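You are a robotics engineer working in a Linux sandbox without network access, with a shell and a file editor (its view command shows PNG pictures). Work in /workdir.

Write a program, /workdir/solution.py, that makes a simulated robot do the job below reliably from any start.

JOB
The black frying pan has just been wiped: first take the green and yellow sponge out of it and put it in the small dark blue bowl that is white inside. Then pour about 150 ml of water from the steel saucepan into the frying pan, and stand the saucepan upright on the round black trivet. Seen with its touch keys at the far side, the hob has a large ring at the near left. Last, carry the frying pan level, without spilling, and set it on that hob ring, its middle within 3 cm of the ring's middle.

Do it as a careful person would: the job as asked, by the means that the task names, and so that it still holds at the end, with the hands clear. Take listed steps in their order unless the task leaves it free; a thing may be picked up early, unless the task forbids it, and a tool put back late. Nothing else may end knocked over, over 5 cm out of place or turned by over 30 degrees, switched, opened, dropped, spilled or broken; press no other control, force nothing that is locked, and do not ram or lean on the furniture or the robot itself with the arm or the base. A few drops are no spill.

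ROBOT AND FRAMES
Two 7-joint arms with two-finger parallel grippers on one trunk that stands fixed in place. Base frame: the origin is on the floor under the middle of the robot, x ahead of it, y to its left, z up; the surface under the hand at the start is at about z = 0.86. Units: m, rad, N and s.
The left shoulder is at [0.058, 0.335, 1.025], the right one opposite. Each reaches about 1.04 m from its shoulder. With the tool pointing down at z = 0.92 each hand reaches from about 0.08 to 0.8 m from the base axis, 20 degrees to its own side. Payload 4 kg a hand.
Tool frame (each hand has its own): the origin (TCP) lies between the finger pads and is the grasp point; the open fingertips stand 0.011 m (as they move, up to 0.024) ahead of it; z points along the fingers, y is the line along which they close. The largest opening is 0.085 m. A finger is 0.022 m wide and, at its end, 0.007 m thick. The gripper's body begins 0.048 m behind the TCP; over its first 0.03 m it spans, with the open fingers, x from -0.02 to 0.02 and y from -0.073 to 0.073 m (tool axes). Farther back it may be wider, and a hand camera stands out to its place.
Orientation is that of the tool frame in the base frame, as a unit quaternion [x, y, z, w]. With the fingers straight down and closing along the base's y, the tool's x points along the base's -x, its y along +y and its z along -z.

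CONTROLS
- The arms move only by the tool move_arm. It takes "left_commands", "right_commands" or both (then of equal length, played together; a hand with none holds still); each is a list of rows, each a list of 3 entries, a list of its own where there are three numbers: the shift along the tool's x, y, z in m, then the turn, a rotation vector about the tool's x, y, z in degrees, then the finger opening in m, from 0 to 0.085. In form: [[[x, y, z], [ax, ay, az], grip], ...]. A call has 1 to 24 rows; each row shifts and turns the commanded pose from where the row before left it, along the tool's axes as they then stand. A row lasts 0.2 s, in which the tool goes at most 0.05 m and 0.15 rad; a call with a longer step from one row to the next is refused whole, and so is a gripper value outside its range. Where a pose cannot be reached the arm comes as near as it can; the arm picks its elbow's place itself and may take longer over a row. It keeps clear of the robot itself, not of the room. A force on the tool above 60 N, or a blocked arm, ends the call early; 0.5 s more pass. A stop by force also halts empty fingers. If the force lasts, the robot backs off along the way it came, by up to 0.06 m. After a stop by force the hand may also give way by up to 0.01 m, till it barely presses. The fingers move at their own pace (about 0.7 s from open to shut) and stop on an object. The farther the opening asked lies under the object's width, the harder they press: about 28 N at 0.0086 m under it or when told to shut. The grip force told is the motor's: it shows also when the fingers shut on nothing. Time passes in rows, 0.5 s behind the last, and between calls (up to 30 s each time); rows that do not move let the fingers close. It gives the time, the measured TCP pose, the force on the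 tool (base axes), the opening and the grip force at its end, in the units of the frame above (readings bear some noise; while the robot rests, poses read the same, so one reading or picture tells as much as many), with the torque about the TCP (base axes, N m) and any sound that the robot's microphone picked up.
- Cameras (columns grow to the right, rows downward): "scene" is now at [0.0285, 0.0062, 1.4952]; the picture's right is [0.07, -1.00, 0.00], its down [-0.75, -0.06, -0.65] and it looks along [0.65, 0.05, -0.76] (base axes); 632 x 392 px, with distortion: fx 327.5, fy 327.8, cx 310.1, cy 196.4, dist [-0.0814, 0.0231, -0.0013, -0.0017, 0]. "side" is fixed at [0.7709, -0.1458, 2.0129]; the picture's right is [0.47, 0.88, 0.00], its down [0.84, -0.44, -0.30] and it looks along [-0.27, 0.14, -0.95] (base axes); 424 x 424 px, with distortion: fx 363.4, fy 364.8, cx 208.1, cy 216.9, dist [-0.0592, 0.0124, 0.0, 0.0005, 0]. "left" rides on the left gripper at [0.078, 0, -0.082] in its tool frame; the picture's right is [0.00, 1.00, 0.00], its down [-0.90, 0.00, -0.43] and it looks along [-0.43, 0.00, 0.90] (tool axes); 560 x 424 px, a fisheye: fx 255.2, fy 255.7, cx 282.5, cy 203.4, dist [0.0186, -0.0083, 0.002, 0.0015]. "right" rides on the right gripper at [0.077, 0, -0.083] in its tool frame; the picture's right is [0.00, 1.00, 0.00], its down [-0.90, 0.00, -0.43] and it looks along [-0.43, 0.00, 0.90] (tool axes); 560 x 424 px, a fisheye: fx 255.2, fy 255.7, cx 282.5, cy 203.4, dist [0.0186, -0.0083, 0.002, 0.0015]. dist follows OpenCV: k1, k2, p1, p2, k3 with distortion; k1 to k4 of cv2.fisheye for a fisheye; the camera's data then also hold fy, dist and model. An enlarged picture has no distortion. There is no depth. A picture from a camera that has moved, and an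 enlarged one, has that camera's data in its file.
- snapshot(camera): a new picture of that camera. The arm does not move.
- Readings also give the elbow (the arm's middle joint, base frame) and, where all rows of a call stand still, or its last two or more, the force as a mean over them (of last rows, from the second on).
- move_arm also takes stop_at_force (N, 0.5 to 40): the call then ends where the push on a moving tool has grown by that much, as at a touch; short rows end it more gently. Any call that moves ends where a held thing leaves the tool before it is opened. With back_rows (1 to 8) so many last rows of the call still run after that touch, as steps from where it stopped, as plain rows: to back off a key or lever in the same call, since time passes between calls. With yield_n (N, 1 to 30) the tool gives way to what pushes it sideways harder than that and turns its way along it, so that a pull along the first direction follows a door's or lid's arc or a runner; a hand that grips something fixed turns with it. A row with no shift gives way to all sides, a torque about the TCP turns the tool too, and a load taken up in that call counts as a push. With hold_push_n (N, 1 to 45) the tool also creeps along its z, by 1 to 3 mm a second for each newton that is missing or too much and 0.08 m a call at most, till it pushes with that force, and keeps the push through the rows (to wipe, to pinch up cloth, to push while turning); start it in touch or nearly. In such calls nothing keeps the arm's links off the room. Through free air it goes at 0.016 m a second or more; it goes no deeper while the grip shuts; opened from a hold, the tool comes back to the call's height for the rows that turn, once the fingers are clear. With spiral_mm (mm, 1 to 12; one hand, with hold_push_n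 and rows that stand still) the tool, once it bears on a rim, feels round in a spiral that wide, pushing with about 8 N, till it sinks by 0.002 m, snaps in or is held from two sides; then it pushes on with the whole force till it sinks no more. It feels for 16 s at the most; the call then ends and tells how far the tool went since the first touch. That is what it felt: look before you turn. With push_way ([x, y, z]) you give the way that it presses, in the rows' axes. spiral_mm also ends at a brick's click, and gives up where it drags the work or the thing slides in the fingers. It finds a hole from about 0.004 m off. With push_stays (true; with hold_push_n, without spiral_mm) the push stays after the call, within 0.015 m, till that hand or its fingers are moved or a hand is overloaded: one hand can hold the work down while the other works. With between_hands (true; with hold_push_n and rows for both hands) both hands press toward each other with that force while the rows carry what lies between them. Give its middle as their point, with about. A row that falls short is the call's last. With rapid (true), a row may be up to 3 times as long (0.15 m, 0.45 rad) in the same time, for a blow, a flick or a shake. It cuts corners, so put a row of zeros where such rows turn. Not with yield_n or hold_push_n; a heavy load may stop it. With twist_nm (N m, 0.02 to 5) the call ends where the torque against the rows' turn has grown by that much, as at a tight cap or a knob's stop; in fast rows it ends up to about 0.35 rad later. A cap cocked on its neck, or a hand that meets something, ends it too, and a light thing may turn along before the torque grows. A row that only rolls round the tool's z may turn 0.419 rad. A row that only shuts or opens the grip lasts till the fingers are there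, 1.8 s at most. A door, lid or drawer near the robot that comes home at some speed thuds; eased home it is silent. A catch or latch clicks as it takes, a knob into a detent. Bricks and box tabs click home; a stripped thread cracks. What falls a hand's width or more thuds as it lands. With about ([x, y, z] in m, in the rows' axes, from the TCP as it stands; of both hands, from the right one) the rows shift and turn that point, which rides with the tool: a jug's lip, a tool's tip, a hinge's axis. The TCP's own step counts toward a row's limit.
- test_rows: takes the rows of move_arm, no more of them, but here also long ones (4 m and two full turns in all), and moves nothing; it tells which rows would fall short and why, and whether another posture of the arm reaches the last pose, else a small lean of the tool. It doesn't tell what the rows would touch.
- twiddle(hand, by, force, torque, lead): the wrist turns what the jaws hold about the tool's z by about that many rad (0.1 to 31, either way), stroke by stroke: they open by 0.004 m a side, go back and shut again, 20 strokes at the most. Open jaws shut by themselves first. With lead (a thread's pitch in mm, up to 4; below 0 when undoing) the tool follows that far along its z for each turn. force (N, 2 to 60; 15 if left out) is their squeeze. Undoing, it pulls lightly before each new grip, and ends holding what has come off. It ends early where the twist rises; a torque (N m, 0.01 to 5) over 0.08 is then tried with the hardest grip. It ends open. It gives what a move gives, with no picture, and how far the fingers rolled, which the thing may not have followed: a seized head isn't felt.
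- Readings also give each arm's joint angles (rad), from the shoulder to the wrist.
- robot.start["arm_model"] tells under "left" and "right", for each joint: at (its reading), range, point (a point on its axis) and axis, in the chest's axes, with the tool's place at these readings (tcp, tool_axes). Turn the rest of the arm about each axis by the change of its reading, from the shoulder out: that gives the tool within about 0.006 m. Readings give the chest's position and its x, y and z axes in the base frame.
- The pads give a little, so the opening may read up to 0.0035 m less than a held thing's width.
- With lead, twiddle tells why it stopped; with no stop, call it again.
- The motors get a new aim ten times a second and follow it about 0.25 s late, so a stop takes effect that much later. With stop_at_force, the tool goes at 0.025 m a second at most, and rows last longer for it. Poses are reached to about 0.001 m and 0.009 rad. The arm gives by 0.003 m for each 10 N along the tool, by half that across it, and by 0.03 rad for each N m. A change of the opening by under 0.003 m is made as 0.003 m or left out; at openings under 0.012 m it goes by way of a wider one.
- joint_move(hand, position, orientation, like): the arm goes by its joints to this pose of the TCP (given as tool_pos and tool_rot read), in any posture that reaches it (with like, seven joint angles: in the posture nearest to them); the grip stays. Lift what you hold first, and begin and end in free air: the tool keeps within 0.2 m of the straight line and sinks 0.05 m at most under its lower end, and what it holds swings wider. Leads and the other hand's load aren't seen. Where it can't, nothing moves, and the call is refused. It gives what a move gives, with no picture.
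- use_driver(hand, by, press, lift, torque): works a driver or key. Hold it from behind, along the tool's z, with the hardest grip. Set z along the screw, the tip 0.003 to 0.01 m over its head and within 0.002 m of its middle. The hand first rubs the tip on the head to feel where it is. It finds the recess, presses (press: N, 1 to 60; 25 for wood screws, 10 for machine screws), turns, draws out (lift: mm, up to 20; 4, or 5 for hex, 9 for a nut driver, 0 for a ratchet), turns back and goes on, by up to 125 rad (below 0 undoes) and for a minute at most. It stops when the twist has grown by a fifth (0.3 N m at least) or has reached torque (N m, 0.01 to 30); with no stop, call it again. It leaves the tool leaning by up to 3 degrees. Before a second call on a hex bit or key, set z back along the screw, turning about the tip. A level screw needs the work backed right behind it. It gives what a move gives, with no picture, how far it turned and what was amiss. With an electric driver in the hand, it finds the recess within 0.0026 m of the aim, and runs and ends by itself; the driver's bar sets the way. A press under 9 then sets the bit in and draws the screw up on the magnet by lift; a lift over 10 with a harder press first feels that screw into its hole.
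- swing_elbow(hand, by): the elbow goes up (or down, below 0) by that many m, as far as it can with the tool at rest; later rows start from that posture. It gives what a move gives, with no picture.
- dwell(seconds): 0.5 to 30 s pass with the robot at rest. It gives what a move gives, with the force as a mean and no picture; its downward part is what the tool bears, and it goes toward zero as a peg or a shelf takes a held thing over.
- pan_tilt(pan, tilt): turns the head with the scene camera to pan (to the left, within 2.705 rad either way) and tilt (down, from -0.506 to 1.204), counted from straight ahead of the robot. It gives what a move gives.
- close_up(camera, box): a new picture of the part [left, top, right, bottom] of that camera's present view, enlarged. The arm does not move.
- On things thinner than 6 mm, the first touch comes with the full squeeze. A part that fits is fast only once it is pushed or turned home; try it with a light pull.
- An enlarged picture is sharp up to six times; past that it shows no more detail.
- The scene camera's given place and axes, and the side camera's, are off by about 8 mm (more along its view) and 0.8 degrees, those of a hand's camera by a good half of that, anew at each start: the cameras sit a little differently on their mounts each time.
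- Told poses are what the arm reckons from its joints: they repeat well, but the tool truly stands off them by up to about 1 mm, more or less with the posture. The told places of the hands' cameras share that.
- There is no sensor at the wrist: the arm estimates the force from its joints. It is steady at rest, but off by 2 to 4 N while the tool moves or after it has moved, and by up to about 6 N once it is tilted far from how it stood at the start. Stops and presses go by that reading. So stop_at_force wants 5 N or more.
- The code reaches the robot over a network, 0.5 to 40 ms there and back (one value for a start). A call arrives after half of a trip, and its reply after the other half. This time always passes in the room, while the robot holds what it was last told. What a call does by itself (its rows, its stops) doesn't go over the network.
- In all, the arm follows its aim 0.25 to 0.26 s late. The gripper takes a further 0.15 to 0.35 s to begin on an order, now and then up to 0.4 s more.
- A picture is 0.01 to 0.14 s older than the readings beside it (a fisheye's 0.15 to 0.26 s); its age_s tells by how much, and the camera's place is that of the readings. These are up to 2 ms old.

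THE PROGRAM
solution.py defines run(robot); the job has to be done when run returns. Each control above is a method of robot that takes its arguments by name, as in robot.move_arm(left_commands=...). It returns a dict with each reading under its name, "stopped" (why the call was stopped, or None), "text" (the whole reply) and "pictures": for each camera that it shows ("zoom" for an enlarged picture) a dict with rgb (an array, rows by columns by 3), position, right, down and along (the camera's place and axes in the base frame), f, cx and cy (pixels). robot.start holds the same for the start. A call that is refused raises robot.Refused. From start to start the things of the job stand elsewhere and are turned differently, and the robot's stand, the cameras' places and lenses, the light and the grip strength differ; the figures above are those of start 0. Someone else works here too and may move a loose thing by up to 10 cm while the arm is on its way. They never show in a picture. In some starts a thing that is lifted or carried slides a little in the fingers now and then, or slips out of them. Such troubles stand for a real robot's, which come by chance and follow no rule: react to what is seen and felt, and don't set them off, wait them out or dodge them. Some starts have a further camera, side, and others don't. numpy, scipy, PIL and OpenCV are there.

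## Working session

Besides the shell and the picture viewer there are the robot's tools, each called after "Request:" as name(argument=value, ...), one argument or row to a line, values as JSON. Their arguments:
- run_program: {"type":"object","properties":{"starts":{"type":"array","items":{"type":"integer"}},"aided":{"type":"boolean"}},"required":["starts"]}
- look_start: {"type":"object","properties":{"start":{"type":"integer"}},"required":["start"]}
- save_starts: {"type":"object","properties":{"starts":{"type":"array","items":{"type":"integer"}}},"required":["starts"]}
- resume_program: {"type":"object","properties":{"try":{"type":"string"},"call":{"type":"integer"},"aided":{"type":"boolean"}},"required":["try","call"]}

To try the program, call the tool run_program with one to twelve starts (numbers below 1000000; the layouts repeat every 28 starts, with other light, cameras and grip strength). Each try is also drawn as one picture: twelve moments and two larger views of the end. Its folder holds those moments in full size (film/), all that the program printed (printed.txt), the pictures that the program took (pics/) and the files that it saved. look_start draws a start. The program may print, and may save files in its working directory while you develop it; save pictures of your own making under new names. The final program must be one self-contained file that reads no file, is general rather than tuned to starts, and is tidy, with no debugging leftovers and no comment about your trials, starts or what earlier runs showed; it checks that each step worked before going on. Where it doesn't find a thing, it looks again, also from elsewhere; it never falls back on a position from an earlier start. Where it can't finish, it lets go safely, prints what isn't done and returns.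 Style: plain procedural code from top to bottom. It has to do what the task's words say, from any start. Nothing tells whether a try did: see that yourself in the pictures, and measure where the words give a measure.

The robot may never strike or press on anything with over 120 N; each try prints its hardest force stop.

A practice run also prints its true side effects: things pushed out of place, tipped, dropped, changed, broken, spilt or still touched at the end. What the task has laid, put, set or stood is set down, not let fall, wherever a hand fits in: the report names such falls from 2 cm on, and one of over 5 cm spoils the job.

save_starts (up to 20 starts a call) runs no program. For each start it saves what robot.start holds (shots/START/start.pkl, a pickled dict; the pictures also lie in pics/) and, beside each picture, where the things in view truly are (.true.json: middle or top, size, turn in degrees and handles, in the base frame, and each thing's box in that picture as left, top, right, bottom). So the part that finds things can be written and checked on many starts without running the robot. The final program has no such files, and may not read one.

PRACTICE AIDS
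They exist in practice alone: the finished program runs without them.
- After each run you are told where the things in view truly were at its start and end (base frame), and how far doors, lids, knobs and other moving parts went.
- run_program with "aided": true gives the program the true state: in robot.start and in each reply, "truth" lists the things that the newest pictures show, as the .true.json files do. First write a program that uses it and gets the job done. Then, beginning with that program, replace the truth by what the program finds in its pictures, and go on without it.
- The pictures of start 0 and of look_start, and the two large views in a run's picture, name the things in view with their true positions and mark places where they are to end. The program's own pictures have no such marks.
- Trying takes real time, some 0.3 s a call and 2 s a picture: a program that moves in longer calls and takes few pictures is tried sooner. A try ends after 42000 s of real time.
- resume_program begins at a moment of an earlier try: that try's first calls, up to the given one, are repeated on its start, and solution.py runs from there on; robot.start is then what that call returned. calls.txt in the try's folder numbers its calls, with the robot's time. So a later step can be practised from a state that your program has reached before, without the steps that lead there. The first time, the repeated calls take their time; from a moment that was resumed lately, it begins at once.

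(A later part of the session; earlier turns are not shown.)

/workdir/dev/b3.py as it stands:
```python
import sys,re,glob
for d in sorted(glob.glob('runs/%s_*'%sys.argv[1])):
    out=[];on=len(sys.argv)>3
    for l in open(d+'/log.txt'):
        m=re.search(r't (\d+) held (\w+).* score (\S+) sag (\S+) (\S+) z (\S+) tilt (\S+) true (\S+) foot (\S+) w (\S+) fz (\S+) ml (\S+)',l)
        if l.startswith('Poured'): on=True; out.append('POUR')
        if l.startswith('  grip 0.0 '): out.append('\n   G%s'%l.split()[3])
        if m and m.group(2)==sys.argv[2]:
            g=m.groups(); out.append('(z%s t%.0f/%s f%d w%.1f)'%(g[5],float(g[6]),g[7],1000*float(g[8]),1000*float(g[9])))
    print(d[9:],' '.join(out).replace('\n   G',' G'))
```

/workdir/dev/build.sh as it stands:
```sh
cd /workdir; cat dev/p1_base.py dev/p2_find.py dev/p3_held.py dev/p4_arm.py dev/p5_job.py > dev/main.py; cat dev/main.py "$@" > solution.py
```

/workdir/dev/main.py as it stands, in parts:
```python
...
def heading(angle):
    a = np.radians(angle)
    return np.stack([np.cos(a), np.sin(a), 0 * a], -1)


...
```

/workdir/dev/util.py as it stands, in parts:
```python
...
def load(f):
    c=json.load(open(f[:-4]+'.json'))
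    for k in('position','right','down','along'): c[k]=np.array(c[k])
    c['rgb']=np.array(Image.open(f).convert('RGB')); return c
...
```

Request:
run_program(
  starts=[111,113,115,117,119],
  aided=true,
)

```text
start 111: the program ran to its end; ended at 115 s after 58 calls; force stops 0; side effects: none; picture: runs/023_start111/film.png
truly, at the start (base frame, m): sponge middle [0.596, 0.024, 0.886]; navy flowered bowl middle [0.996, -0.225, 0.89], turned -64.0 degrees; saucepan middle [0.59, -0.353, 0.909], turned -90.0 degrees; frying pan middle [0.621, 0.095, 0.903], turned 70.0 degrees; trivet top [0.347, -0.283, 0.878], turned 43.0 degrees; hob back right ring top [0.398, 0.32, 0.866], turned 90.0 degrees; trivet middle [0.347, -0.283, 0.869], turned 43.0 degrees
truly, at the end (base frame, m): sponge middle [0.383, 0.324, 0.886]; navy flowered bowl middle [0.996, -0.225, 0.89], turned -64.0 degrees; saucepan middle [0.59, -0.353, 0.909], turned -90.0 degrees; frying pan middle [0.421, 0.388, 0.903], turned 59.0 degrees; trivet top [0.347, -0.283, 0.878], turned 43.0 degrees; hob back right ring top [0.398, 0.32, 0.866], turned 90.0 degrees; meat pie middle [0.447, -0.742, 0.881], turned 90.0 degrees; pastry brush middle [0.28, -0.667, 0.869], turned 90.0 degrees; meat pie middle [0.448, -0.522, 0.881], turned 90.0 degrees; flour bag middle [0.527, -0.971, 0.946], turned 134.0 degrees
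truly, parts that move: hob four zone key slides from 0 (shut) to 2 (open) mm: -0 at the start, -0 to -0 on the way, -0 at the end; hob three zone key slides from 0 (shut) to 2 (open) mm: -0 at the start, -0 to -0 on the way, -0 at the end; hob two zone key slides from 0 (shut) to 2 (open) mm: -0 at the start, -0 to -0 on the way, -0 at the end; hob one zone key slides from 0 (shut) to 2 (open) mm: -0 at the start, -0 to -0 on the way, -0 at the end; hob plus key slides from 0 (shut) to 2 (open) mm: -0 at the start, -0 to -0 on the way, -0 at the end; hob minus key slides from 0 (shut) to 2 (open) mm: -0 at the start, -0 to -0 on the way, -0 at the end; hob power key slides from 0 (shut) to 2 (open) mm: -0 at the start, -0 to -0 on the way, -0 at the end
The job is done.

start 113: the program ran to its end; ended at 117 s after 58 calls; force stops 0; side effects: none; picture: runs/023_start113/film.png
truly, at the start (base frame, m): sponge middle [0.596, 0.074, 0.886]; navy flowered bowl middle [0.952, -0.038, 0.89], turned -144.0 degrees; saucepan middle [0.77, -0.329, 0.909], turned 18.0 degrees; frying pan middle [0.621, 0.145, 0.903], turned 70.0 degrees; trivet top [0.326, -0.199, 0.878], turned 13.0 degrees; hob back right ring top [0.398, 0.37, 0.866], turned 90.0 degrees; trivet middle [0.326, -0.199, 0.869], turned 13.0 degrees; hob minus key middle [0.764, 0.132, 0.866], slid to -0.0 (shut 0.0, open 0.002); hob plus key middle [0.764, 0.172, 0.866], slid to -0.0 (shut 0.0, open 0.002); hob power key middle [0.764, 0.092, 0.866], slid to -0.0 (shut 0.0, open 0.002); hob one zone key middle [0.764, 0.232, 0.866], slid to -0.0 (shut 0.0, open 0.002); hob two zone key middle [0.764, 0.272, 0.866], slid to -0.0 (shut 0.0, open 0.002); hob three zone key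 middle [0.764, 0.312, 0.866], slid to -0.0 (shut 0.0, open 0.002)
truly, at the end (base frame, m): sponge middle [0.404, 0.362, 0.886]; navy flowered bowl middle [0.952, -0.038, 0.89], turned -144.0 degrees; saucepan middle [0.77, -0.329, 0.909], turned 18.0 degrees; frying pan middle [0.425, 0.434, 0.903], turned 74.0 degrees; trivet top [0.326, -0.199, 0.878], turned 13.0 degrees; hob back right ring top [0.398, 0.37, 0.866], turned 90.0 degrees; meat pie middle [0.447, -0.692, 0.881], turned 90.0 degrees; pastry brush middle [0.28, -0.617, 0.869], turned 90.0 degrees; flour bag middle [0.527, -0.921, 0.946], turned 134.0 degrees; meat pie middle [0.448, -0.472, 0.881], turned 90.0 degrees; dough ball middle [0.488, -1.033, 0.884]
truly, parts that move: hob minus key slides from 0 (shut) to 2 (open) mm: -0 at the start, -0 to -0 on the way, -0 at the end; hob plus key slides from 0 (shut) to 2 (open) mm: -0 at the start, -0 to -0 on the way, -0 at the end; hob power key slides from 0 (shut) to 2 (open) mm: -0 at the start, -0 to -0 on the way, -0 at the end; hob one zone key slides from 0 (shut) to 2 (open) mm: -0 at the start, -0 to -0 on the way, -0 at the end; hob two zone key slides from 0 (shut) to 2 (open) mm: -0 at the start, -0 to -0 on the way, -0 at the end; hob three zone key slides from 0 (shut) to 2 (open) mm: -0 at the start, -0 to -0 on the way, -0 at the end; hob four zone key slides from 0 (shut) to 2 (open) mm: -0 at the start, -0 to -0 on the way, -0 at the end
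The job is done.

start 115: the program ran to its end; ended at 107 s after 51 calls; force stops 0; side effects: none; picture: runs/023_start115/film.png
truly, at the start (base frame, m): sponge middle [0.546, -0.025, 0.886]; navy flowered bowl middle [0.918, -0.06, 0.89], turned -78.0 degrees; saucepan middle [0.646, -0.368, 0.909], turned -173.0 degrees; frying pan middle [0.571, 0.045, 0.903], turned 70.0 degrees; trivet top [0.266, -0.255, 0.878], turned -86.0 degrees; hob back right ring top [0.348, 0.27, 0.866], turned 90.0 degrees; trivet middle [0.266, -0.255, 0.869], turned -86.0 degrees; hob plus key middle [0.714, 0.072, 0.866], slid to -0.0 (shut 0.0, open 0.002); hob one zone key middle [0.714, 0.132, 0.866], slid to -0.0 (shut 0.0, open 0.002); hob minus key middle [0.714, 0.032, 0.866], slid to -0.0 (shut 0.0, open 0.002); hob two zone key middle [0.714, 0.172, 0.866], slid to -0.0 (shut 0.0, open 0.002); hob power key middle [0.714, -0.008, 0.866], slid to -0.0 (shut 0.0, open 0.002); hob three zone key middle [0.714, 0.212, 0.866], slid to -0.0 (shut 0.0, open 0.002); hob four zone key middle [0.714, 0.252, 0.866], slid to -0.0 (shut 0.0, open 0.002); meat pie middle [0.398, -0.572, 0.881], turned 90.0 degrees
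truly, at the end (base frame, m): sponge middle [0.341, 0.275, 0.886]; navy flowered bowl middle [0.918, -0.06, 0.89], turned -78.0 degrees; saucepan middle [0.646, -0.368, 0.909], turned -173.0 degrees; frying pan middle [0.37, 0.344, 0.903], turned 67.0 degrees; trivet top [0.266, -0.255, 0.878], turned -86.0 degrees; hob back right ring top [0.348, 0.27, 0.866], turned 90.0 degrees; meat pie middle [0.397, -0.792, 0.881], turned 90.0 degrees; pastry brush middle [0.23, -0.717, 0.869], turned 90.0 degrees; meat pie middle [0.398, -0.572, 0.881], turned 90.0 degrees; flour bag middle [0.477, -1.021, 0.946], turned 134.0 degrees
truly, parts that move: hob plus key slides from 0 (shut) to 2 (open) mm: -0 at the start, -0 to -0 on the way, -0 at the end; hob one zone key slides from 0 (shut) to 2 (open) mm: -0 at the start, -0 to -0 on the way, -0 at the end; hob minus key slides from 0 (shut) to 2 (open) mm: -0 at the start, -0 to -0 on the way, -0 at the end; hob two zone key slides from 0 (shut) to 2 (open) mm: -0 at the start, -0 to -0 on the way, -0 at the end; hob power key slides from 0 (shut) to 2 (open) mm: -0 at the start, -0 to -0 on the way, -0 at the end; hob three zone key slides from 0 (shut) to 2 (open) mm: -0 at the start, -0 to -0 on the way, -0 at the end; hob four zone key slides from 0 (shut) to 2 (open) mm: -0 at the start, -0 to -0 on the way, -0 at the end
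The job is done.

start 117: the program ran to its end; ended at 155 s after 79 calls; force stops 0; side effects: none; picture: runs/023_start117/film.png
truly, at the start (base frame, m): sponge middle [0.546, -0.025, 0.886]; navy flowered bowl middle [0.811, -0.447, 0.89], turned -56.0 degrees; saucepan middle [0.54, -0.403, 0.909], turned -90.0 degrees; frying pan middle [0.571, 0.045, 0.903], turned 70.0 degrees; trivet top [0.308, -0.346, 0.878], turned -46.0 degrees; hob back right ring top [0.348, 0.27, 0.866], turned 90.0 degrees; trivet middle [0.308, -0.346, 0.869], turned -46.0 degrees; meat pie middle [0.398, -0.572, 0.881], turned 90.0 degrees; hob plus key middle [0.714, 0.072, 0.866], slid to -0.0 (shut 0.0, open 0.002); hob minus key middle [0.714, 0.032, 0.866], slid to -0.0 (shut 0.0, open 0.002); hob power key middle [0.714, -0.008, 0.866], slid to -0.0 (shut 0.0, open 0.002); hob one zone key middle [0.714, 0.132, 0.866], slid to -0.0 (shut 0.0, open 0.002)
truly, at the end (base frame, m): sponge middle [0.352, 0.267, 0.886]; navy flowered bowl middle [0.811, -0.447, 0.89], turned -56.0 degrees; saucepan middle [0.54, -0.403, 0.909], turned -90.0 degrees; frying pan middle [0.4, 0.328, 0.903], turned 52.0 degrees; trivet top [0.308, -0.346, 0.878], turned -46.0 degrees; hob back right ring top [0.348, 0.27, 0.866], turned 90.0 degrees; meat pie middle [0.397, -0.792, 0.881], turned 90.0 degrees; pastry brush middle [0.23, -0.717, 0.869], turned 90.0 degrees; meat pie middle [0.398, -0.572, 0.881], turned 90.0 degrees; flour bag middle [0.477, -1.021, 0.946], turned 134.0 degrees
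truly, parts that move: hob plus key slides from 0 (shut) to 2 (open) mm: -0 at the start, -0 to -0 on the way, -0 at the end; hob minus key slides from 0 (shut) to 2 (open) mm: -0 at the start, -0 to -0 on the way, -0 at the end; hob power key slides from 0 (shut) to 2 (open) mm: -0 at the start, -0 to -0 on the way, -0 at the end; hob one zone key slides from 0 (shut) to 2 (open) mm: -0 at the start, -0 to -0 on the way, -0 at the end; hob four zone key slides from 0 (shut) to 2 (open) mm: -0 at the start, -0 to -0 on the way, -0 at the end; hob three zone key slides from 0 (shut) to 2 (open) mm: -0 at the start, -0 to -0 on the way, -0 at the end; hob two zone key slides from 0 (shut) to 2 (open) mm: -0 at the start, -0 to -0 on the way, -0 at the end
While setting the frying pan on the ring: the frying pan has slid too far in the fingers.
The job is done.

start 119: the program ran to its end; ended at 115 s after 58 calls; force stops 0; side effects: none; picture: runs/023_start119/film.png
truly, at the start (base frame, m): sponge middle [0.646, 0.025, 0.886]; navy flowered bowl middle [0.963, -0.33, 0.89], turned 71.0 degrees; saucepan middle [0.64, -0.353, 0.909], turned -90.0 degrees; frying pan middle [0.671, 0.095, 0.903], turned 70.0 degrees; trivet top [0.423, -0.274, 0.878], turned 8.0 degrees; hob back right ring top [0.448, 0.32, 0.866], turned 90.0 degrees; trivet middle [0.423, -0.274, 0.869], turned 8.0 degrees
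truly, at the end (base frame, m): sponge middle [0.461, 0.329, 0.886]; navy flowered bowl middle [0.963, -0.33, 0.89], turned 71.0 degrees; saucepan middle [0.64, -0.353, 0.909], turned -90.0 degrees; frying pan middle [0.479, 0.402, 0.903], turned 76.0 degrees; trivet top [0.423, -0.274, 0.878], turned 8.0 degrees; hob back right ring top [0.448, 0.32, 0.866], turned 90.0 degrees; pastry brush middle [0.33, -0.667, 0.869], turned 90.0 degrees; meat pie middle [0.497, -0.742, 0.881], turned 90.0 degrees; meat pie middle [0.498, -0.522, 0.881], turned 90.0 degrees; flour bag middle [0.577, -0.971, 0.946], turned 134.0 degrees
truly, parts that move: hob one zone key slides from 0 (shut) to 2 (open) mm: -0 at the start, -0 to -0 on the way, -0 at the end; hob two zone key slides from 0 (shut) to 2 (open) mm: -0 at the start, -0 to -0 on the way, -0 at the end; hob three zone key slides from 0 (shut) to 2 (open) mm: -0 at the start, -0 to -0 on the way, -0 at the end; hob plus key slides from 0 (shut) to 2 (open) mm: -0 at the start, -0 to -0 on the way, -0 at the end; hob four zone key slides from 0 (shut) to 2 (open) mm: -0 at the start, -0 to -0 on the way, -0 at the end; hob minus key slides from 0 (shut) to 2 (open) mm: -0 at the start, -0 to -0 on the way, -0 at the end; hob power key slides from 0 (shut) to 2 (open) mm: -0 at the start, -0 to -0 on the way, -0 at the end
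The job is done.
```

```bash
cd /workdir; for s in 111 117 119; do echo $s; sed -n '/plan helping/,$p' runs/023_start$s/log.txt | grep -v "handle\|plan pan" | sed 's/held frying pan//; s/ml .*//; s/stopped in row.*//; s/\[[-0-9., ]\{40,\}\]//' | cut -c1-120; done; python3 dev/b3.py 023 frying
```

```text
111
  plan helping_route ((160, 1), np.float64(0.91), [0.0, 0.3, -0.0, 1.6, -0.6, 1.2, 0.0]) 0.0s
  feel t 61.1 real 84 False left 0.4 mm [[-0.6, -0.5, 0.9]] 
  grip 0.0 0.0033 16.1  [-3.0, 0.7, 0.9]
  #9 t 65  score 0.52 sag 0.2 -0.1 z 41 tilt 0.2 true 1 foot 0.883 w 0.0041 fz -5.6 
  feel t 69.6 real 102 False left 1.2 mm [[-3.4, 1.0, 1.1], [2.0, -3.2, -1.8]] 
  #10 t 71  score 0.51 sag 0.3 -0.0 z 40 tilt 0.3 true 1 foot 0.883 w 0.0037 fz -1.8 
  feel t 74.8 real 113 False left 1.2 mm [[-3.0, 0.5, -2.0], [1.6, -2.3, -1.7]] 
  #11 t 76  score 0.52 sag 0.4 -0.0 z 38 tilt 0.4 true 1 foot 0.882 w 0.0037 fz -1.4 
  feel t 80.1 real 123 False left 1.6 mm [[-1.9, 1.1, 0.2], [2.7, -6.5, -2.3]] 
  #12 t 81  score 0.51 sag 0.4 -0.2 z 38 tilt 0.5 true 1 foot 0.88 w 0.0037 fz -2.0 
  feel t 85.4 real 135 False left 2.0 mm [[-3.1, 2.0, -1.8], [2.7, -5.2, -1.7]] 
  #13 t 86  score 0.47 sag 0.5 -0.3 z 39 tilt 0.6 true 2 foot 0.88 w 0.0037 fz -1.2 
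  feel t 90.7 real 146 False left 2.7 mm [[-1.3, 2.2, -0.8], [0.5, -6.8, -3.6]] 
  #14 t 92  score 0.50 sag 0.6 -0.3 z 39 tilt 0.7 true 2 foot 0.88 w 0.0037 fz -3.7 
  feel t 94.2 real 155 True left 33.0 mm [[-1.3, 2.1, 2.1], [-0.1, -4.6, 1.9]] 
  grip 0.03 0.03 0.0  [-3.5, 0.4, -0.1]
  grip 0.035 0.0348 0.1  [0.6, -3.4, 3.7]
  #15 left frying pan [('0.53', [-9, 4]), ('0.36', [0, 15])] 
The job is done.
117
  plan helping_route ((180, 1), np.float64(1.73), [-0.0, 0.7, -0.0, 1.0, -0.5, 1.6, 0.3]) 0.1s
  feel t 50.8 real 68 False left 1.1 mm [[0.2, 1.7, -1.2]] 
  grip 0.0 0.0032 38.1  [1.5, 2.8, -2.9]
  #7 t 55  score 0.54 sag -0.0 0.1 z 34 tilt 0.1 true 1 foot 0.882 w 0.0036 fz -3.8 
  feel t 59.7 real 87 False left 2.8 mm [[2.3, -1.8, -6.3], [-0.9, 0.5, -0.4]] 
  #8 t 61  score 0.52 sag -0.1 0.0 z 35 tilt 0.1 true 1 foot 0.875 w 0.0024 fz -0.6 
  feel t 65.2 real 99 False left 2.9 mm [[4.9, 0.7, -5.6], [-2.5, 2.1, -0.8]] 
  #9 t 66  score 0.49 sag 0.3 0.2 z 40 tilt 0.4 true 1 foot 0.876 w 0.0024 fz 0.3 
While setting the frying pan on the ring: the frying pan has slid too far in the fingers.
  feel t 68.5 real 106 True left 30.1 mm [[2.2, 0.1, -4.2], [-1.1, 2.5, 0.3]] 
  grip 0.03 0.0299 0.1  [-0.7, 0.5, -3.0]
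  feel t 75.0 real 116 True left 35.7 mm [[0.4, 0.1, 1.6]] 
  grip 0.035 0.0348 0.1  [1.2, 0.0, 0.4]
  #10 scene frying pan [('0.79', [12, 9]), ('0.47', [-100, 205])] 
  #11 left frying pan [('0.64', [1, 6]), ('0.29', [46, -19])] 
  #12 left frying pan [('0.64', [0, 4]), ('0.31', [45, -19])] 
  #13 left frying pan [('0.49', [1, 3]), ('0.30', [39, -10])] 
  feel t 99.7 real 151 False left 1.0 mm [[0.5, -0.6, -0.1]] 
  grip 0.0 0.0036 39.0  [0.5, -0.8, 0.8]
  #14 t 102  score 0.57 sag 0.1 0.1 z 32 tilt 0.1 true 0 foot 0.865 w 0.0036 fz 0.8 
  plan helping_route ((180, 1), 0.0, [0.2, 0.6, -0.0, 1.1, -0.5, 1.5, 0.2]) 0.0s
  feel t 110.7 real 173 False left 0.7 mm [[-0.1, 0.6, -3.1]] 
  grip 0.0 0.0036 38.4  [0.9, 2.5, -2.2]
  #15 t 115  score 0.54 sag -0.0 -0.1 z 33 tilt 0.1 true 0 foot 0.882 w 0.0036 fz -3.4 
  feel t 119.6 real 193 False left 1.6 mm [[2.0, 5.7, -4.9], [-1.6, -4.2, -3.4]] 
  #16 t 121  score 0.48 sag -0.2 -0.2 z 33 tilt 0.3 true 0 foot 0.882 w 0.0036 fz -3.3 
  feel t 125.1 real 207 False left 1.6 mm [[2.4, -0.6, -7.0], [-1.0, 0.4, -0.4]] 
  #17 t 126  score 0.51 sag -0.0 0.0 z 37 tilt 0.1 true 1 foot 0.877 w 0.0032 fz -0.6 
  feel t 130.6 real 219 False left 1.6 mm [[2.5, -1.6, -7.8], [-1.5, 0.6, -2.0]] 
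  #18 t 132  score 0.49 sag -0.0 0.1 z 36 tilt 0.1 true 1 foot 0.879 w 0.0032 fz -1.8 
  feel t 134.0 real 227 True left 34.9 mm [[1.4, 0.5, -4.9], [-3.2, 0.5, 0.5]] 
  grip 0.03 0.0299 0.0  [1.2, 1.1, -3.0]
  grip 0.035 0.0348 0.0  [0.8, 0.7, -1.2]
  #19 left frying pan [('0.66', [1, 0]), ('0.22', [28, -47])] 
The job is done.
119
  plan helping_route ((180, 1), 0.0, [0.1, 0.6, -0.0, 1.1, -0.5, 1.5, 0.2]) 0.0s
  feel t 66.5 real 98 False left 0.7 mm [[-1.8, -2.5, 3.8]] 
  grip 0.0 0.0029 35.2  [-0.7, 0.2, 3.5]
  #10 t 71  score 0.50 sag 0.1 0.0 z 33 tilt 0.1 true 0 foot 0.882 w 0.0036 fz -1.2 
  feel t 75.6 real 116 False left 0.3 mm [[0.4, 1.5, 1.2], [0.5, -3.0, -1.2]] 
  #11 t 77  score 0.49 sag -0.1 -0.0 z 31 tilt 0.1 true 1 foot 0.882 w 0.0036 fz -1.4 
  feel t 81.3 real 128 False left 1.2 mm [[-0.7, 1.2, 1.0], [0.7, -3.9, 0.5]] 
  #12 t 82  score 0.47 sag -0.1 0.1 z 30 tilt 0.1 true 1 foot 0.882 w 0.0036 fz 0.9 
  feel t 87.0 real 140 False left 2.1 mm [[-0.6, 1.0, -1.1], [1.6, -5.6, 1.7]] 
  #13 t 88  score 0.50 sag -0.1 0.0 z 31 tilt 0.1 true 1 foot 0.881 w 0.0036 fz 1.5 
  feel t 92.7 real 152 False left 2.7 mm [[-0.2, 2.1, -1.8], [2.0, -2.0, 1.4]] 
  #14 t 94  score 0.48 sag -0.2 0.0 z 30 tilt 0.2 true 1 foot 0.88 w 0.0036 fz 1.7 
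  feel t 96.0 real 160 True left 30.9 mm [[-1.9, 1.7, 2.0], [0.8, -2.3, 0.9]] 
  grip 0.03 0.0301 0.0  [-2.7, -1.2, 3.8]
  grip 0.035 0.0347 0.1  [1.2, 0.5, 2.5]
  #15 left frying pan [('0.69', [3, 0]), ('0.19', [39, -46])] 
The job is done.
start111  G16.6 (z44 t0/0 f866 w3.7) (z39 t0/1 f880 w3.7) (z39 t0/1 f885 w3.7) (z38 t9/9 f860 w3.7)  G16.1 (z41 t0/1 f883 w4.1) (z40 t0/1 f883 w3.7) (z38 t0/1 f882 w3.7) (z38 t0/1 f880 w3.7) (z39 t1/2 f880 w3.7) (z39 t1/2 f880 w3.7)
start113  G36.7 (z30 t0/0 f865 w3.5) (z32 t0/0 f883 w3.9) (z33 t0/1 f882 w3.9) (z32 t0/1 f882 w3.9) (z32 t9/8 f860 w3.9)  G36.8 (z33 t0/0 f883 w3.9) (z34 t0/1 f877 w3.5) (z35 t0/1 f879 w3.5) (z36 t0/1 f881 w3.5) (z37 t0/1 f884 w3.5)
start115  G19.9 (z36 t0/0 f865 w4.0) (z34 t9/9 f857 w4.0)  G19.7 (z34 t0/0 f883 w4.0) (z34 t0/0 f883 w4.0) (z35 t0/0 f882 w4.0) (z35 t0/0 f881 w4.0) (z36 t0/0 f880 w4.0) (z36 t0/0 f882 w4.0)
start117  G38.3 (z33 t0/1 f864 w3.6) (z34 t9/8 f860 w3.6)  G38.1 (z34 t0/1 f882 w3.6) (z35 t0/1 f875 w2.4) (z40 t0/1 f876 w2.4)  G39.0 (z32 t0/0 f865 w3.6)  G38.4 (z33 t0/0 f882 w3.6) (z33 t0/0 f882 w3.6) (z37 t0/1 f877 w3.2) (z36 t0/1 f879 w3.2)
start119  G36.2 (z45 t0/0 f866 w3.6) (z33 t0/0 f882 w3.6) (z33 t0/0 f882 w3.6) (z33 t0/0 f883 w3.6) (z32 t9/9 f858 w3.6)  G35.2 (z33 t0/0 f882 w3.6) (z31 t0/1 f882 w3.6) (z30 t0/1 f882 w3.6) (z31 t0/1 f881 w3.6) (z30 t0/1 f880 w3.6)
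```

View /workdir/runs/023_start117/film.png

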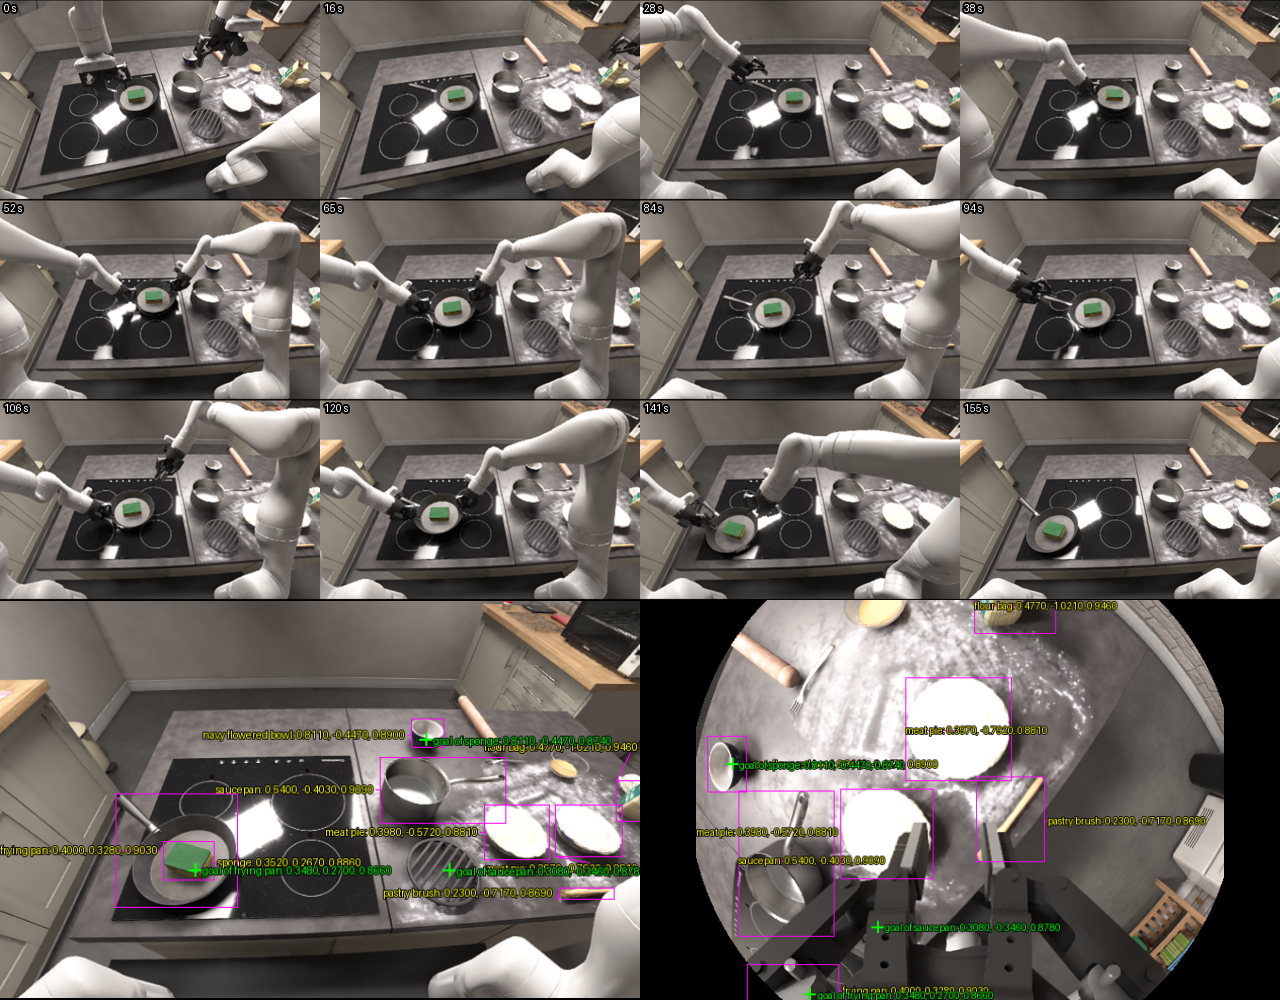

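```bash
cd /workdir; cat > dev/e14.py <<'E'


# ======== dry run: every thing is 6-10 cm from where the head camera saw it
_survey = survey
def survey(bot, names):
    _survey(bot, names)
    rng = np.random.default_rng(int(1e4 * abs(bot.robot.start["left_tool_pos"][0])) + len(_LOG))
    for name in names:
        d = rng.uniform(0.06, 0.1) * heading(rng.uniform(0, 360))
        bot.place[name] = bot.place[name] + d
        print("  fake", name, np.round(1000 * d[:2]))
def pour(bot, pan, way):
    bot.load["right"].way_back.pop()
    return 150
E
sh dev/build.sh dev/hook.py dev/e14.py
```

```text
(no output)
```

Request:
run_program(
  starts=[122,127,128,130,132,134],
  aided=true,
)

```text
start 122: the program ran to its end; ended at 267 s after 132 calls; force stops 0; side effects: none; picture: runs/024_start122/film.png
truly, at the start (base frame, m): sponge middle [0.646, 0.024, 0.886]; navy flowered bowl middle [0.959, -0.259, 0.89], turned 19.0 degrees; saucepan middle [0.727, -0.349, 0.909], turned 83.0 degrees; frying pan middle [0.671, 0.095, 0.903], turned 70.0 degrees; trivet top [0.392, -0.259, 0.878], turned 77.0 degrees; hob back right ring top [0.448, 0.32, 0.866], turned 90.0 degrees; trivet middle [0.392, -0.259, 0.869], turned 77.0 degrees; meat pie middle [0.498, -0.522, 0.881], turned 90.0 degrees; hob plus key middle [0.814, 0.122, 0.866], slid to -0.0 (shut 0.0, open 0.002)
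truly, at the end (base frame, m): sponge middle [0.972, -0.258, 0.914]; navy flowered bowl middle [0.959, -0.259, 0.89], turned 19.0 degrees; saucepan middle [0.466, -0.293, 0.927], turned -23.0 degrees; frying pan middle [0.476, 0.388, 0.903], turned 61.0 degrees; trivet top [0.392, -0.259, 0.878], turned 77.0 degrees; hob back right ring top [0.448, 0.32, 0.866], turned 90.0 degrees; pastry brush middle [0.33, -0.667, 0.869], turned 90.0 degrees; meat pie middle [0.497, -0.742, 0.881], turned 90.0 degrees; meat pie middle [0.498, -0.522, 0.881], turned 90.0 degrees; flour bag middle [0.577, -0.971, 0.946], turned 134.0 degrees
truly, parts that move: hob plus key slides from 0 (shut) to 2 (open) mm: -0 at the start, -0 to -0 on the way, -0 at the end; hob minus key slides from 0 (shut) to 2 (open) mm: -0 at the start, -0 to -0 on the way, -0 at the end; hob power key slides from 0 (shut) to 2 (open) mm: -0 at the start, -0 to -0 on the way, -0 at the end; hob one zone key slides from 0 (shut) to 2 (open) mm: -0 at the start, -0 to -0 on the way, -0 at the end; hob two zone key slides from 0 (shut) to 2 (open) mm: -0 at the start, -0 to -0 on the way, -0 at the end; hob three zone key slides from 0 (shut) to 2 (open) mm: -0 at the start, -0 to -0 on the way, -0 at the end; hob four zone key slides from 0 (shut) to 2 (open) mm: -0 at the start, -0 to -0 on the way, -0 at the end
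Poured 150 ml.
The job is done.

start 127: the program ran to its end; ended at 272 s after 132 calls; force stops 0; side effects: none; picture: runs/024_start127/film.png
truly, at the start (base frame, m): sponge middle [0.596, 0.024, 0.886]; navy flowered bowl middle [0.902, -0.013, 0.89], turned 105.0 degrees; saucepan middle [0.766, -0.364, 0.909], turned -7.0 degrees; frying pan middle [0.621, 0.095, 0.903], turned 70.0 degrees; trivet top [0.379, -0.312, 0.878], turned 160.0 degrees; hob back right ring top [0.398, 0.32, 0.866], turned 90.0 degrees; trivet middle [0.379, -0.312, 0.869], turned 160.0 degrees; meat pie middle [0.448, -0.522, 0.881], turned 90.0 degrees
truly, at the end (base frame, m): sponge middle [0.914, -0.018, 0.915]; navy flowered bowl middle [0.902, -0.013, 0.89], turned 105.0 degrees; saucepan middle [0.455, -0.344, 0.927], turned -24.0 degrees; frying pan middle [0.424, 0.392, 0.903], turned 76.0 degrees; trivet top [0.379, -0.312, 0.878], turned 160.0 degrees; hob back right ring top [0.398, 0.32, 0.866], turned 90.0 degrees; meat pie middle [0.447, -0.742, 0.881], turned 90.0 degrees; pastry brush middle [0.28, -0.667, 0.869], turned 90.0 degrees; meat pie middle [0.448, -0.522, 0.881], turned 90.0 degrees; flour bag middle [0.527, -0.971, 0.946], turned 134.0 degrees
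truly, parts that move: hob power key slides from 0 (shut) to 2 (open) mm: -0 at the start, -0 to -0 on the way, -0 at the end; hob minus key slides from 0 (shut) to 2 (open) mm: -0 at the start, -0 to -0 on the way, -0 at the end; hob plus key slides from 0 (shut) to 2 (open) mm: -0 at the start, -0 to -0 on the way, -0 at the end; hob one zone key slides from 0 (shut) to 2 (open) mm: -0 at the start, -0 to -0 on the way, -0 at the end; hob two zone key slides from 0 (shut) to 2 (open) mm: -0 at the start, -0 to -0 on the way, -0 at the end; hob three zone key slides from 0 (shut) to 2 (open) mm: -0 at the start, -0 to -0 on the way, -0 at the end; hob four zone key slides from 0 (shut) to 2 (open) mm: -0 at the start, -0 to -0 on the way, -0 at the end
Poured 150 ml.
The job is done.

start 128: the program ran to its end; ended at 246 s after 129 calls; force stops 0; side effects: none; picture: runs/024_start128/film.png
truly, at the start (base frame, m): sponge middle [0.596, 0.024, 0.886]; navy flowered bowl middle [0.901, -0.066, 0.89], turned -31.0 degrees; saucepan middle [0.649, -0.267, 0.909], turned 1.0 degrees; frying pan middle [0.621, 0.095, 0.903], turned 70.0 degrees; trivet top [0.327, -0.282, 0.878], turned 91.0 degrees; hob back right ring top [0.398, 0.32, 0.866], turned 90.0 degrees; trivet middle [0.327, -0.282, 0.869], turned 91.0 degrees; meat pie middle [0.448, -0.522, 0.881], turned 90.0 degrees
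truly, at the end (base frame, m): sponge middle [0.916, -0.078, 0.915]; navy flowered bowl middle [0.903, -0.071, 0.89], turned -41.0 degrees; saucepan middle [0.409, -0.317, 0.927], turned -23.0 degrees; frying pan middle [0.423, 0.387, 0.903], turned 71.0 degrees; trivet top [0.327, -0.282, 0.878], turned 91.0 degrees; hob back right ring top [0.398, 0.32, 0.866], turned 90.0 degrees; meat pie middle [0.447, -0.742, 0.881], turned 90.0 degrees; pastry brush middle [0.28, -0.667, 0.869], turned 90.0 degrees; meat pie middle [0.448, -0.522, 0.881], turned 90.0 degrees; flour bag middle [0.527, -0.971, 0.946], turned 134.0 degrees
truly, parts that move: hob power key slides from 0 (shut) to 2 (open) mm: -0 at the start, -0 to -0 on the way, -0 at the end; hob minus key slides from 0 (shut) to 2 (open) mm: -0 at the start, -0 to -0 on the way, -0 at the end; hob plus key slides from 0 (shut) to 2 (open) mm: -0 at the start, -0 to -0 on the way, -0 at the end; hob one zone key slides from 0 (shut) to 2 (open) mm: -0 at the start, -0 to -0 on the way, -0 at the end; hob two zone key slides from 0 (shut) to 2 (open) mm: -0 at the start, -0 to -0 on the way, -0 at the end; hob three zone key slides from 0 (shut) to 2 (open) mm: -0 at the start, -0 to -0 on the way, -0 at the end; hob four zone key slides from 0 (shut) to 2 (open) mm: -0 at the start, -0 to -0 on the way, -0 at the end
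Poured 150 ml.
The job is done.

start 130: the program ran to its end; ended at 311 s after 155 calls; force stops 0; side effects: none; picture: runs/024_start130/film.png
truly, at the start (base frame, m): sponge middle [0.546, 0.074, 0.886]; navy flowered bowl middle [0.933, -0.044, 0.89], turned 180.0 degrees; saucepan middle [0.735, -0.36, 0.909], turned 6.0 degrees; frying pan middle [0.571, 0.145, 0.903], turned 70.0 degrees; trivet top [0.295, -0.217, 0.878], turned 143.0 degrees; hob back right ring top [0.348, 0.37, 0.866], turned 90.0 degrees; trivet middle [0.295, -0.217, 0.869], turned 143.0 degrees
truly, at the end (base frame, m): sponge middle [0.949, -0.059, 0.917]; navy flowered bowl middle [0.936, -0.048, 0.89], turned 168.0 degrees; saucepan middle [0.359, -0.251, 0.927], turned -26.0 degrees; frying pan middle [0.374, 0.429, 0.903], turned 63.0 degrees; trivet top [0.295, -0.217, 0.878], turned 143.0 degrees; hob back right ring top [0.348, 0.37, 0.866], turned 90.0 degrees; meat pie middle [0.397, -0.692, 0.881], turned 90.0 degrees; flour bag middle [0.477, -0.921, 0.946], turned 134.0 degrees; pastry brush middle [0.23, -0.617, 0.869], turned 90.0 degrees; meat pie middle [0.398, -0.472, 0.881], turned 90.0 degrees; glass bowl middle [0.65, -0.8, 0.887], turned 90.0 degrees; dough ball middle [0.438, -1.033, 0.884]
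truly, parts that move: hob power key slides from 0 (shut) to 2 (open) mm: -0 at the start, -0 to -0 on the way, -0 at the end; hob two zone key slides from 0 (shut) to 2 (open) mm: -0 at the start, -0 to -0 on the way, -0 at the end; hob minus key slides from 0 (shut) to 2 (open) mm: -0 at the start, -0 to -0 on the way, -0 at the end; hob plus key slides from 0 (shut) to 2 (open) mm: -0 at the start, -0 to -0 on the way, -0 at the end; hob three zone key slides from 0 (shut) to 2 (open) mm: -0 at the start, -0 to -0 on the way, -0 at the end; hob four zone key slides from 0 (shut) to 2 (open) mm: -0 at the start, -0 to -0 on the way, -0 at the end; hob one zone key slides from 0 (shut) to 2 (open) mm: -0 at the start, -0 to -0 on the way, -0 at the end
While pouring the water: the frying pan has slid too far in the fingers.
Poured 150 ml.
The job is done.

start 132: the program ran to its end; ended at 274 s after 129 calls; force stops 0; side effects: none; picture: runs/024_start132/film.png
truly, at the start (base frame, m): sponge middle [0.596, 0.075, 0.886]; navy flowered bowl middle [0.961, 0.093, 0.89], turned 30.0 degrees; saucepan middle [0.773, -0.369, 0.909], turned -18.0 degrees; frying pan middle [0.621, 0.145, 0.903], turned 70.0 degrees; trivet top [0.452, -0.222, 0.878], turned -165.0 degrees; hob back right ring top [0.398, 0.37, 0.866], turned 90.0 degrees; trivet middle [0.452, -0.222, 0.869], turned -165.0 degrees; meat pie middle [0.448, -0.472, 0.881], turned 90.0 degrees; hob plus key middle [0.764, 0.172, 0.866], slid to -0.0 (shut 0.0, open 0.002); hob minus key middle [0.764, 0.132, 0.866], slid to -0.0 (shut 0.0, open 0.002); hob one zone key middle [0.764, 0.232, 0.866], slid to -0.0 (shut 0.0, open 0.002); hob two zone key middle [0.764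, 0.272, 0.866], slid to -0.0 (shut 0.0, open 0.002); hob three zone key middle [0.764, 0.312, 0.866], slid to -0.0 (shut 0.0, open 0.002)
truly, at the end (base frame, m): sponge middle [0.971, 0.091, 0.914]; navy flowered bowl middle [0.961, 0.093, 0.89], turned 30.0 degrees; saucepan middle [0.523, -0.259, 0.927], turned -26.0 degrees; frying pan middle [0.413, 0.432, 0.903], turned 63.0 degrees; trivet top [0.452, -0.222, 0.878], turned -165.0 degrees; hob back right ring top [0.398, 0.37, 0.866], turned 90.0 degrees; meat pie middle [0.447, -0.692, 0.881], turned 90.0 degrees; pastry brush middle [0.28, -0.617, 0.869], turned 90.0 degrees; flour bag middle [0.527, -0.921, 0.946], turned 134.0 degrees; meat pie middle [0.448, -0.472, 0.881], turned 90.0 degrees; dough ball middle [0.488, -1.033, 0.884]
truly, parts that move: hob plus key slides from 0 (shut) to 2 (open) mm: -0 at the start, -0 to -0 on the way, -0 at the end; hob minus key slides from 0 (shut) to 2 (open) mm: -0 at the start, -0 to -0 on the way, -0 at the end; hob one zone key slides from 0 (shut) to 2 (open) mm: -0 at the start, -0 to -0 on the way, -0 at the end; hob two zone key slides from 0 (shut) to 2 (open) mm: -0 at the start, -0 to -0 on the way, -0 at the end; hob three zone key slides from 0 (shut) to 2 (open) mm: -0 at the start, -0 to -0 on the way, -0 at the end; hob four zone key slides from 0 (shut) to 2 (open) mm: -0 at the start, -0 to -0 on the way, -0 at the end; hob power key slides from 0 (shut) to 2 (open) mm: -0 at the start, -0 to -0 on the way, -0 at the end
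Poured 150 ml.
The job is done.

start 134: the program ran to its end; ended at 328 s after 165 calls; force stops 0; side effects: sponge on the floor; navy bowl was pushed out of place; navy bowl was dropped, not set down; picture: runs/024_start134/film.png
truly, at the start (base frame, m): sponge middle [0.596, 0.024, 0.886]; navy flowered bowl middle [0.978, -0.033, 0.89], turned 41.0 degrees; saucepan middle [0.752, -0.381, 0.909], turned 28.0 degrees; frying pan middle [0.621, 0.095, 0.903], turned 70.0 degrees; trivet top [0.311, -0.245, 0.878], turned 96.0 degrees; hob back right ring top [0.398, 0.32, 0.866], turned 90.0 degrees; trivet middle [0.311, -0.245, 0.869], turned 96.0 degrees; meat pie middle [0.448, -0.522, 0.881], turned 90.0 degrees
truly, at the end (base frame, m): sponge middle [1.707, 0.186, 0.016]; navy flowered bowl middle [0.943, 0.089, 0.89], turned 82.0 degrees; saucepan middle [0.394, -0.279, 0.927], turned -24.0 degrees; frying pan middle [0.425, 0.39, 0.903], turned 69.0 degrees; trivet top [0.311, -0.245, 0.878], turned 96.0 degrees; hob back right ring top [0.398, 0.32, 0.866], turned 90.0 degrees; meat pie middle [0.447, -0.742, 0.881], turned 90.0 degrees; pastry brush middle [0.28, -0.667, 0.869], turned 90.0 degrees; meat pie middle [0.448, -0.522, 0.881], turned 90.0 degrees; flour bag middle [0.527, -0.971, 0.946], turned 134.0 degrees
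truly, parts that move: hob one zone key slides from 0 (shut) to 2 (open) mm: -0 at the start, -0 to -0 on the way, -0 at the end; hob four zone key slides from 0 (shut) to 2 (open) mm: -0 at the start, -0 to -0 on the way, -0 at the end; hob power key slides from 0 (shut) to 2 (open) mm: -0 at the start, -0 to -0 on the way, -0 at the end; hob minus key slides from 0 (shut) to 2 (open) mm: -0 at the start, -0 to -0 on the way, -0 at the end; hob plus key slides from 0 (shut) to 2 (open) mm: -0 at the start, -0 to -0 on the way, -0 at the end; hob two zone key slides from 0 (shut) to 2 (open) mm: -0 at the start, -0 to -0 on the way, -0 at the end; hob three zone key slides from 0 (shut) to 2 (open) mm: -0 at the start, -0 to -0 on the way, -0 at the end
While putting the sponge in the bowl: the sponge is out of reach.
While putting the sponge in the bowl: the sponge is out of reach.
While putting the sponge in the bowl: the arm fell short.
Poured 150 ml.
The job is done.
```

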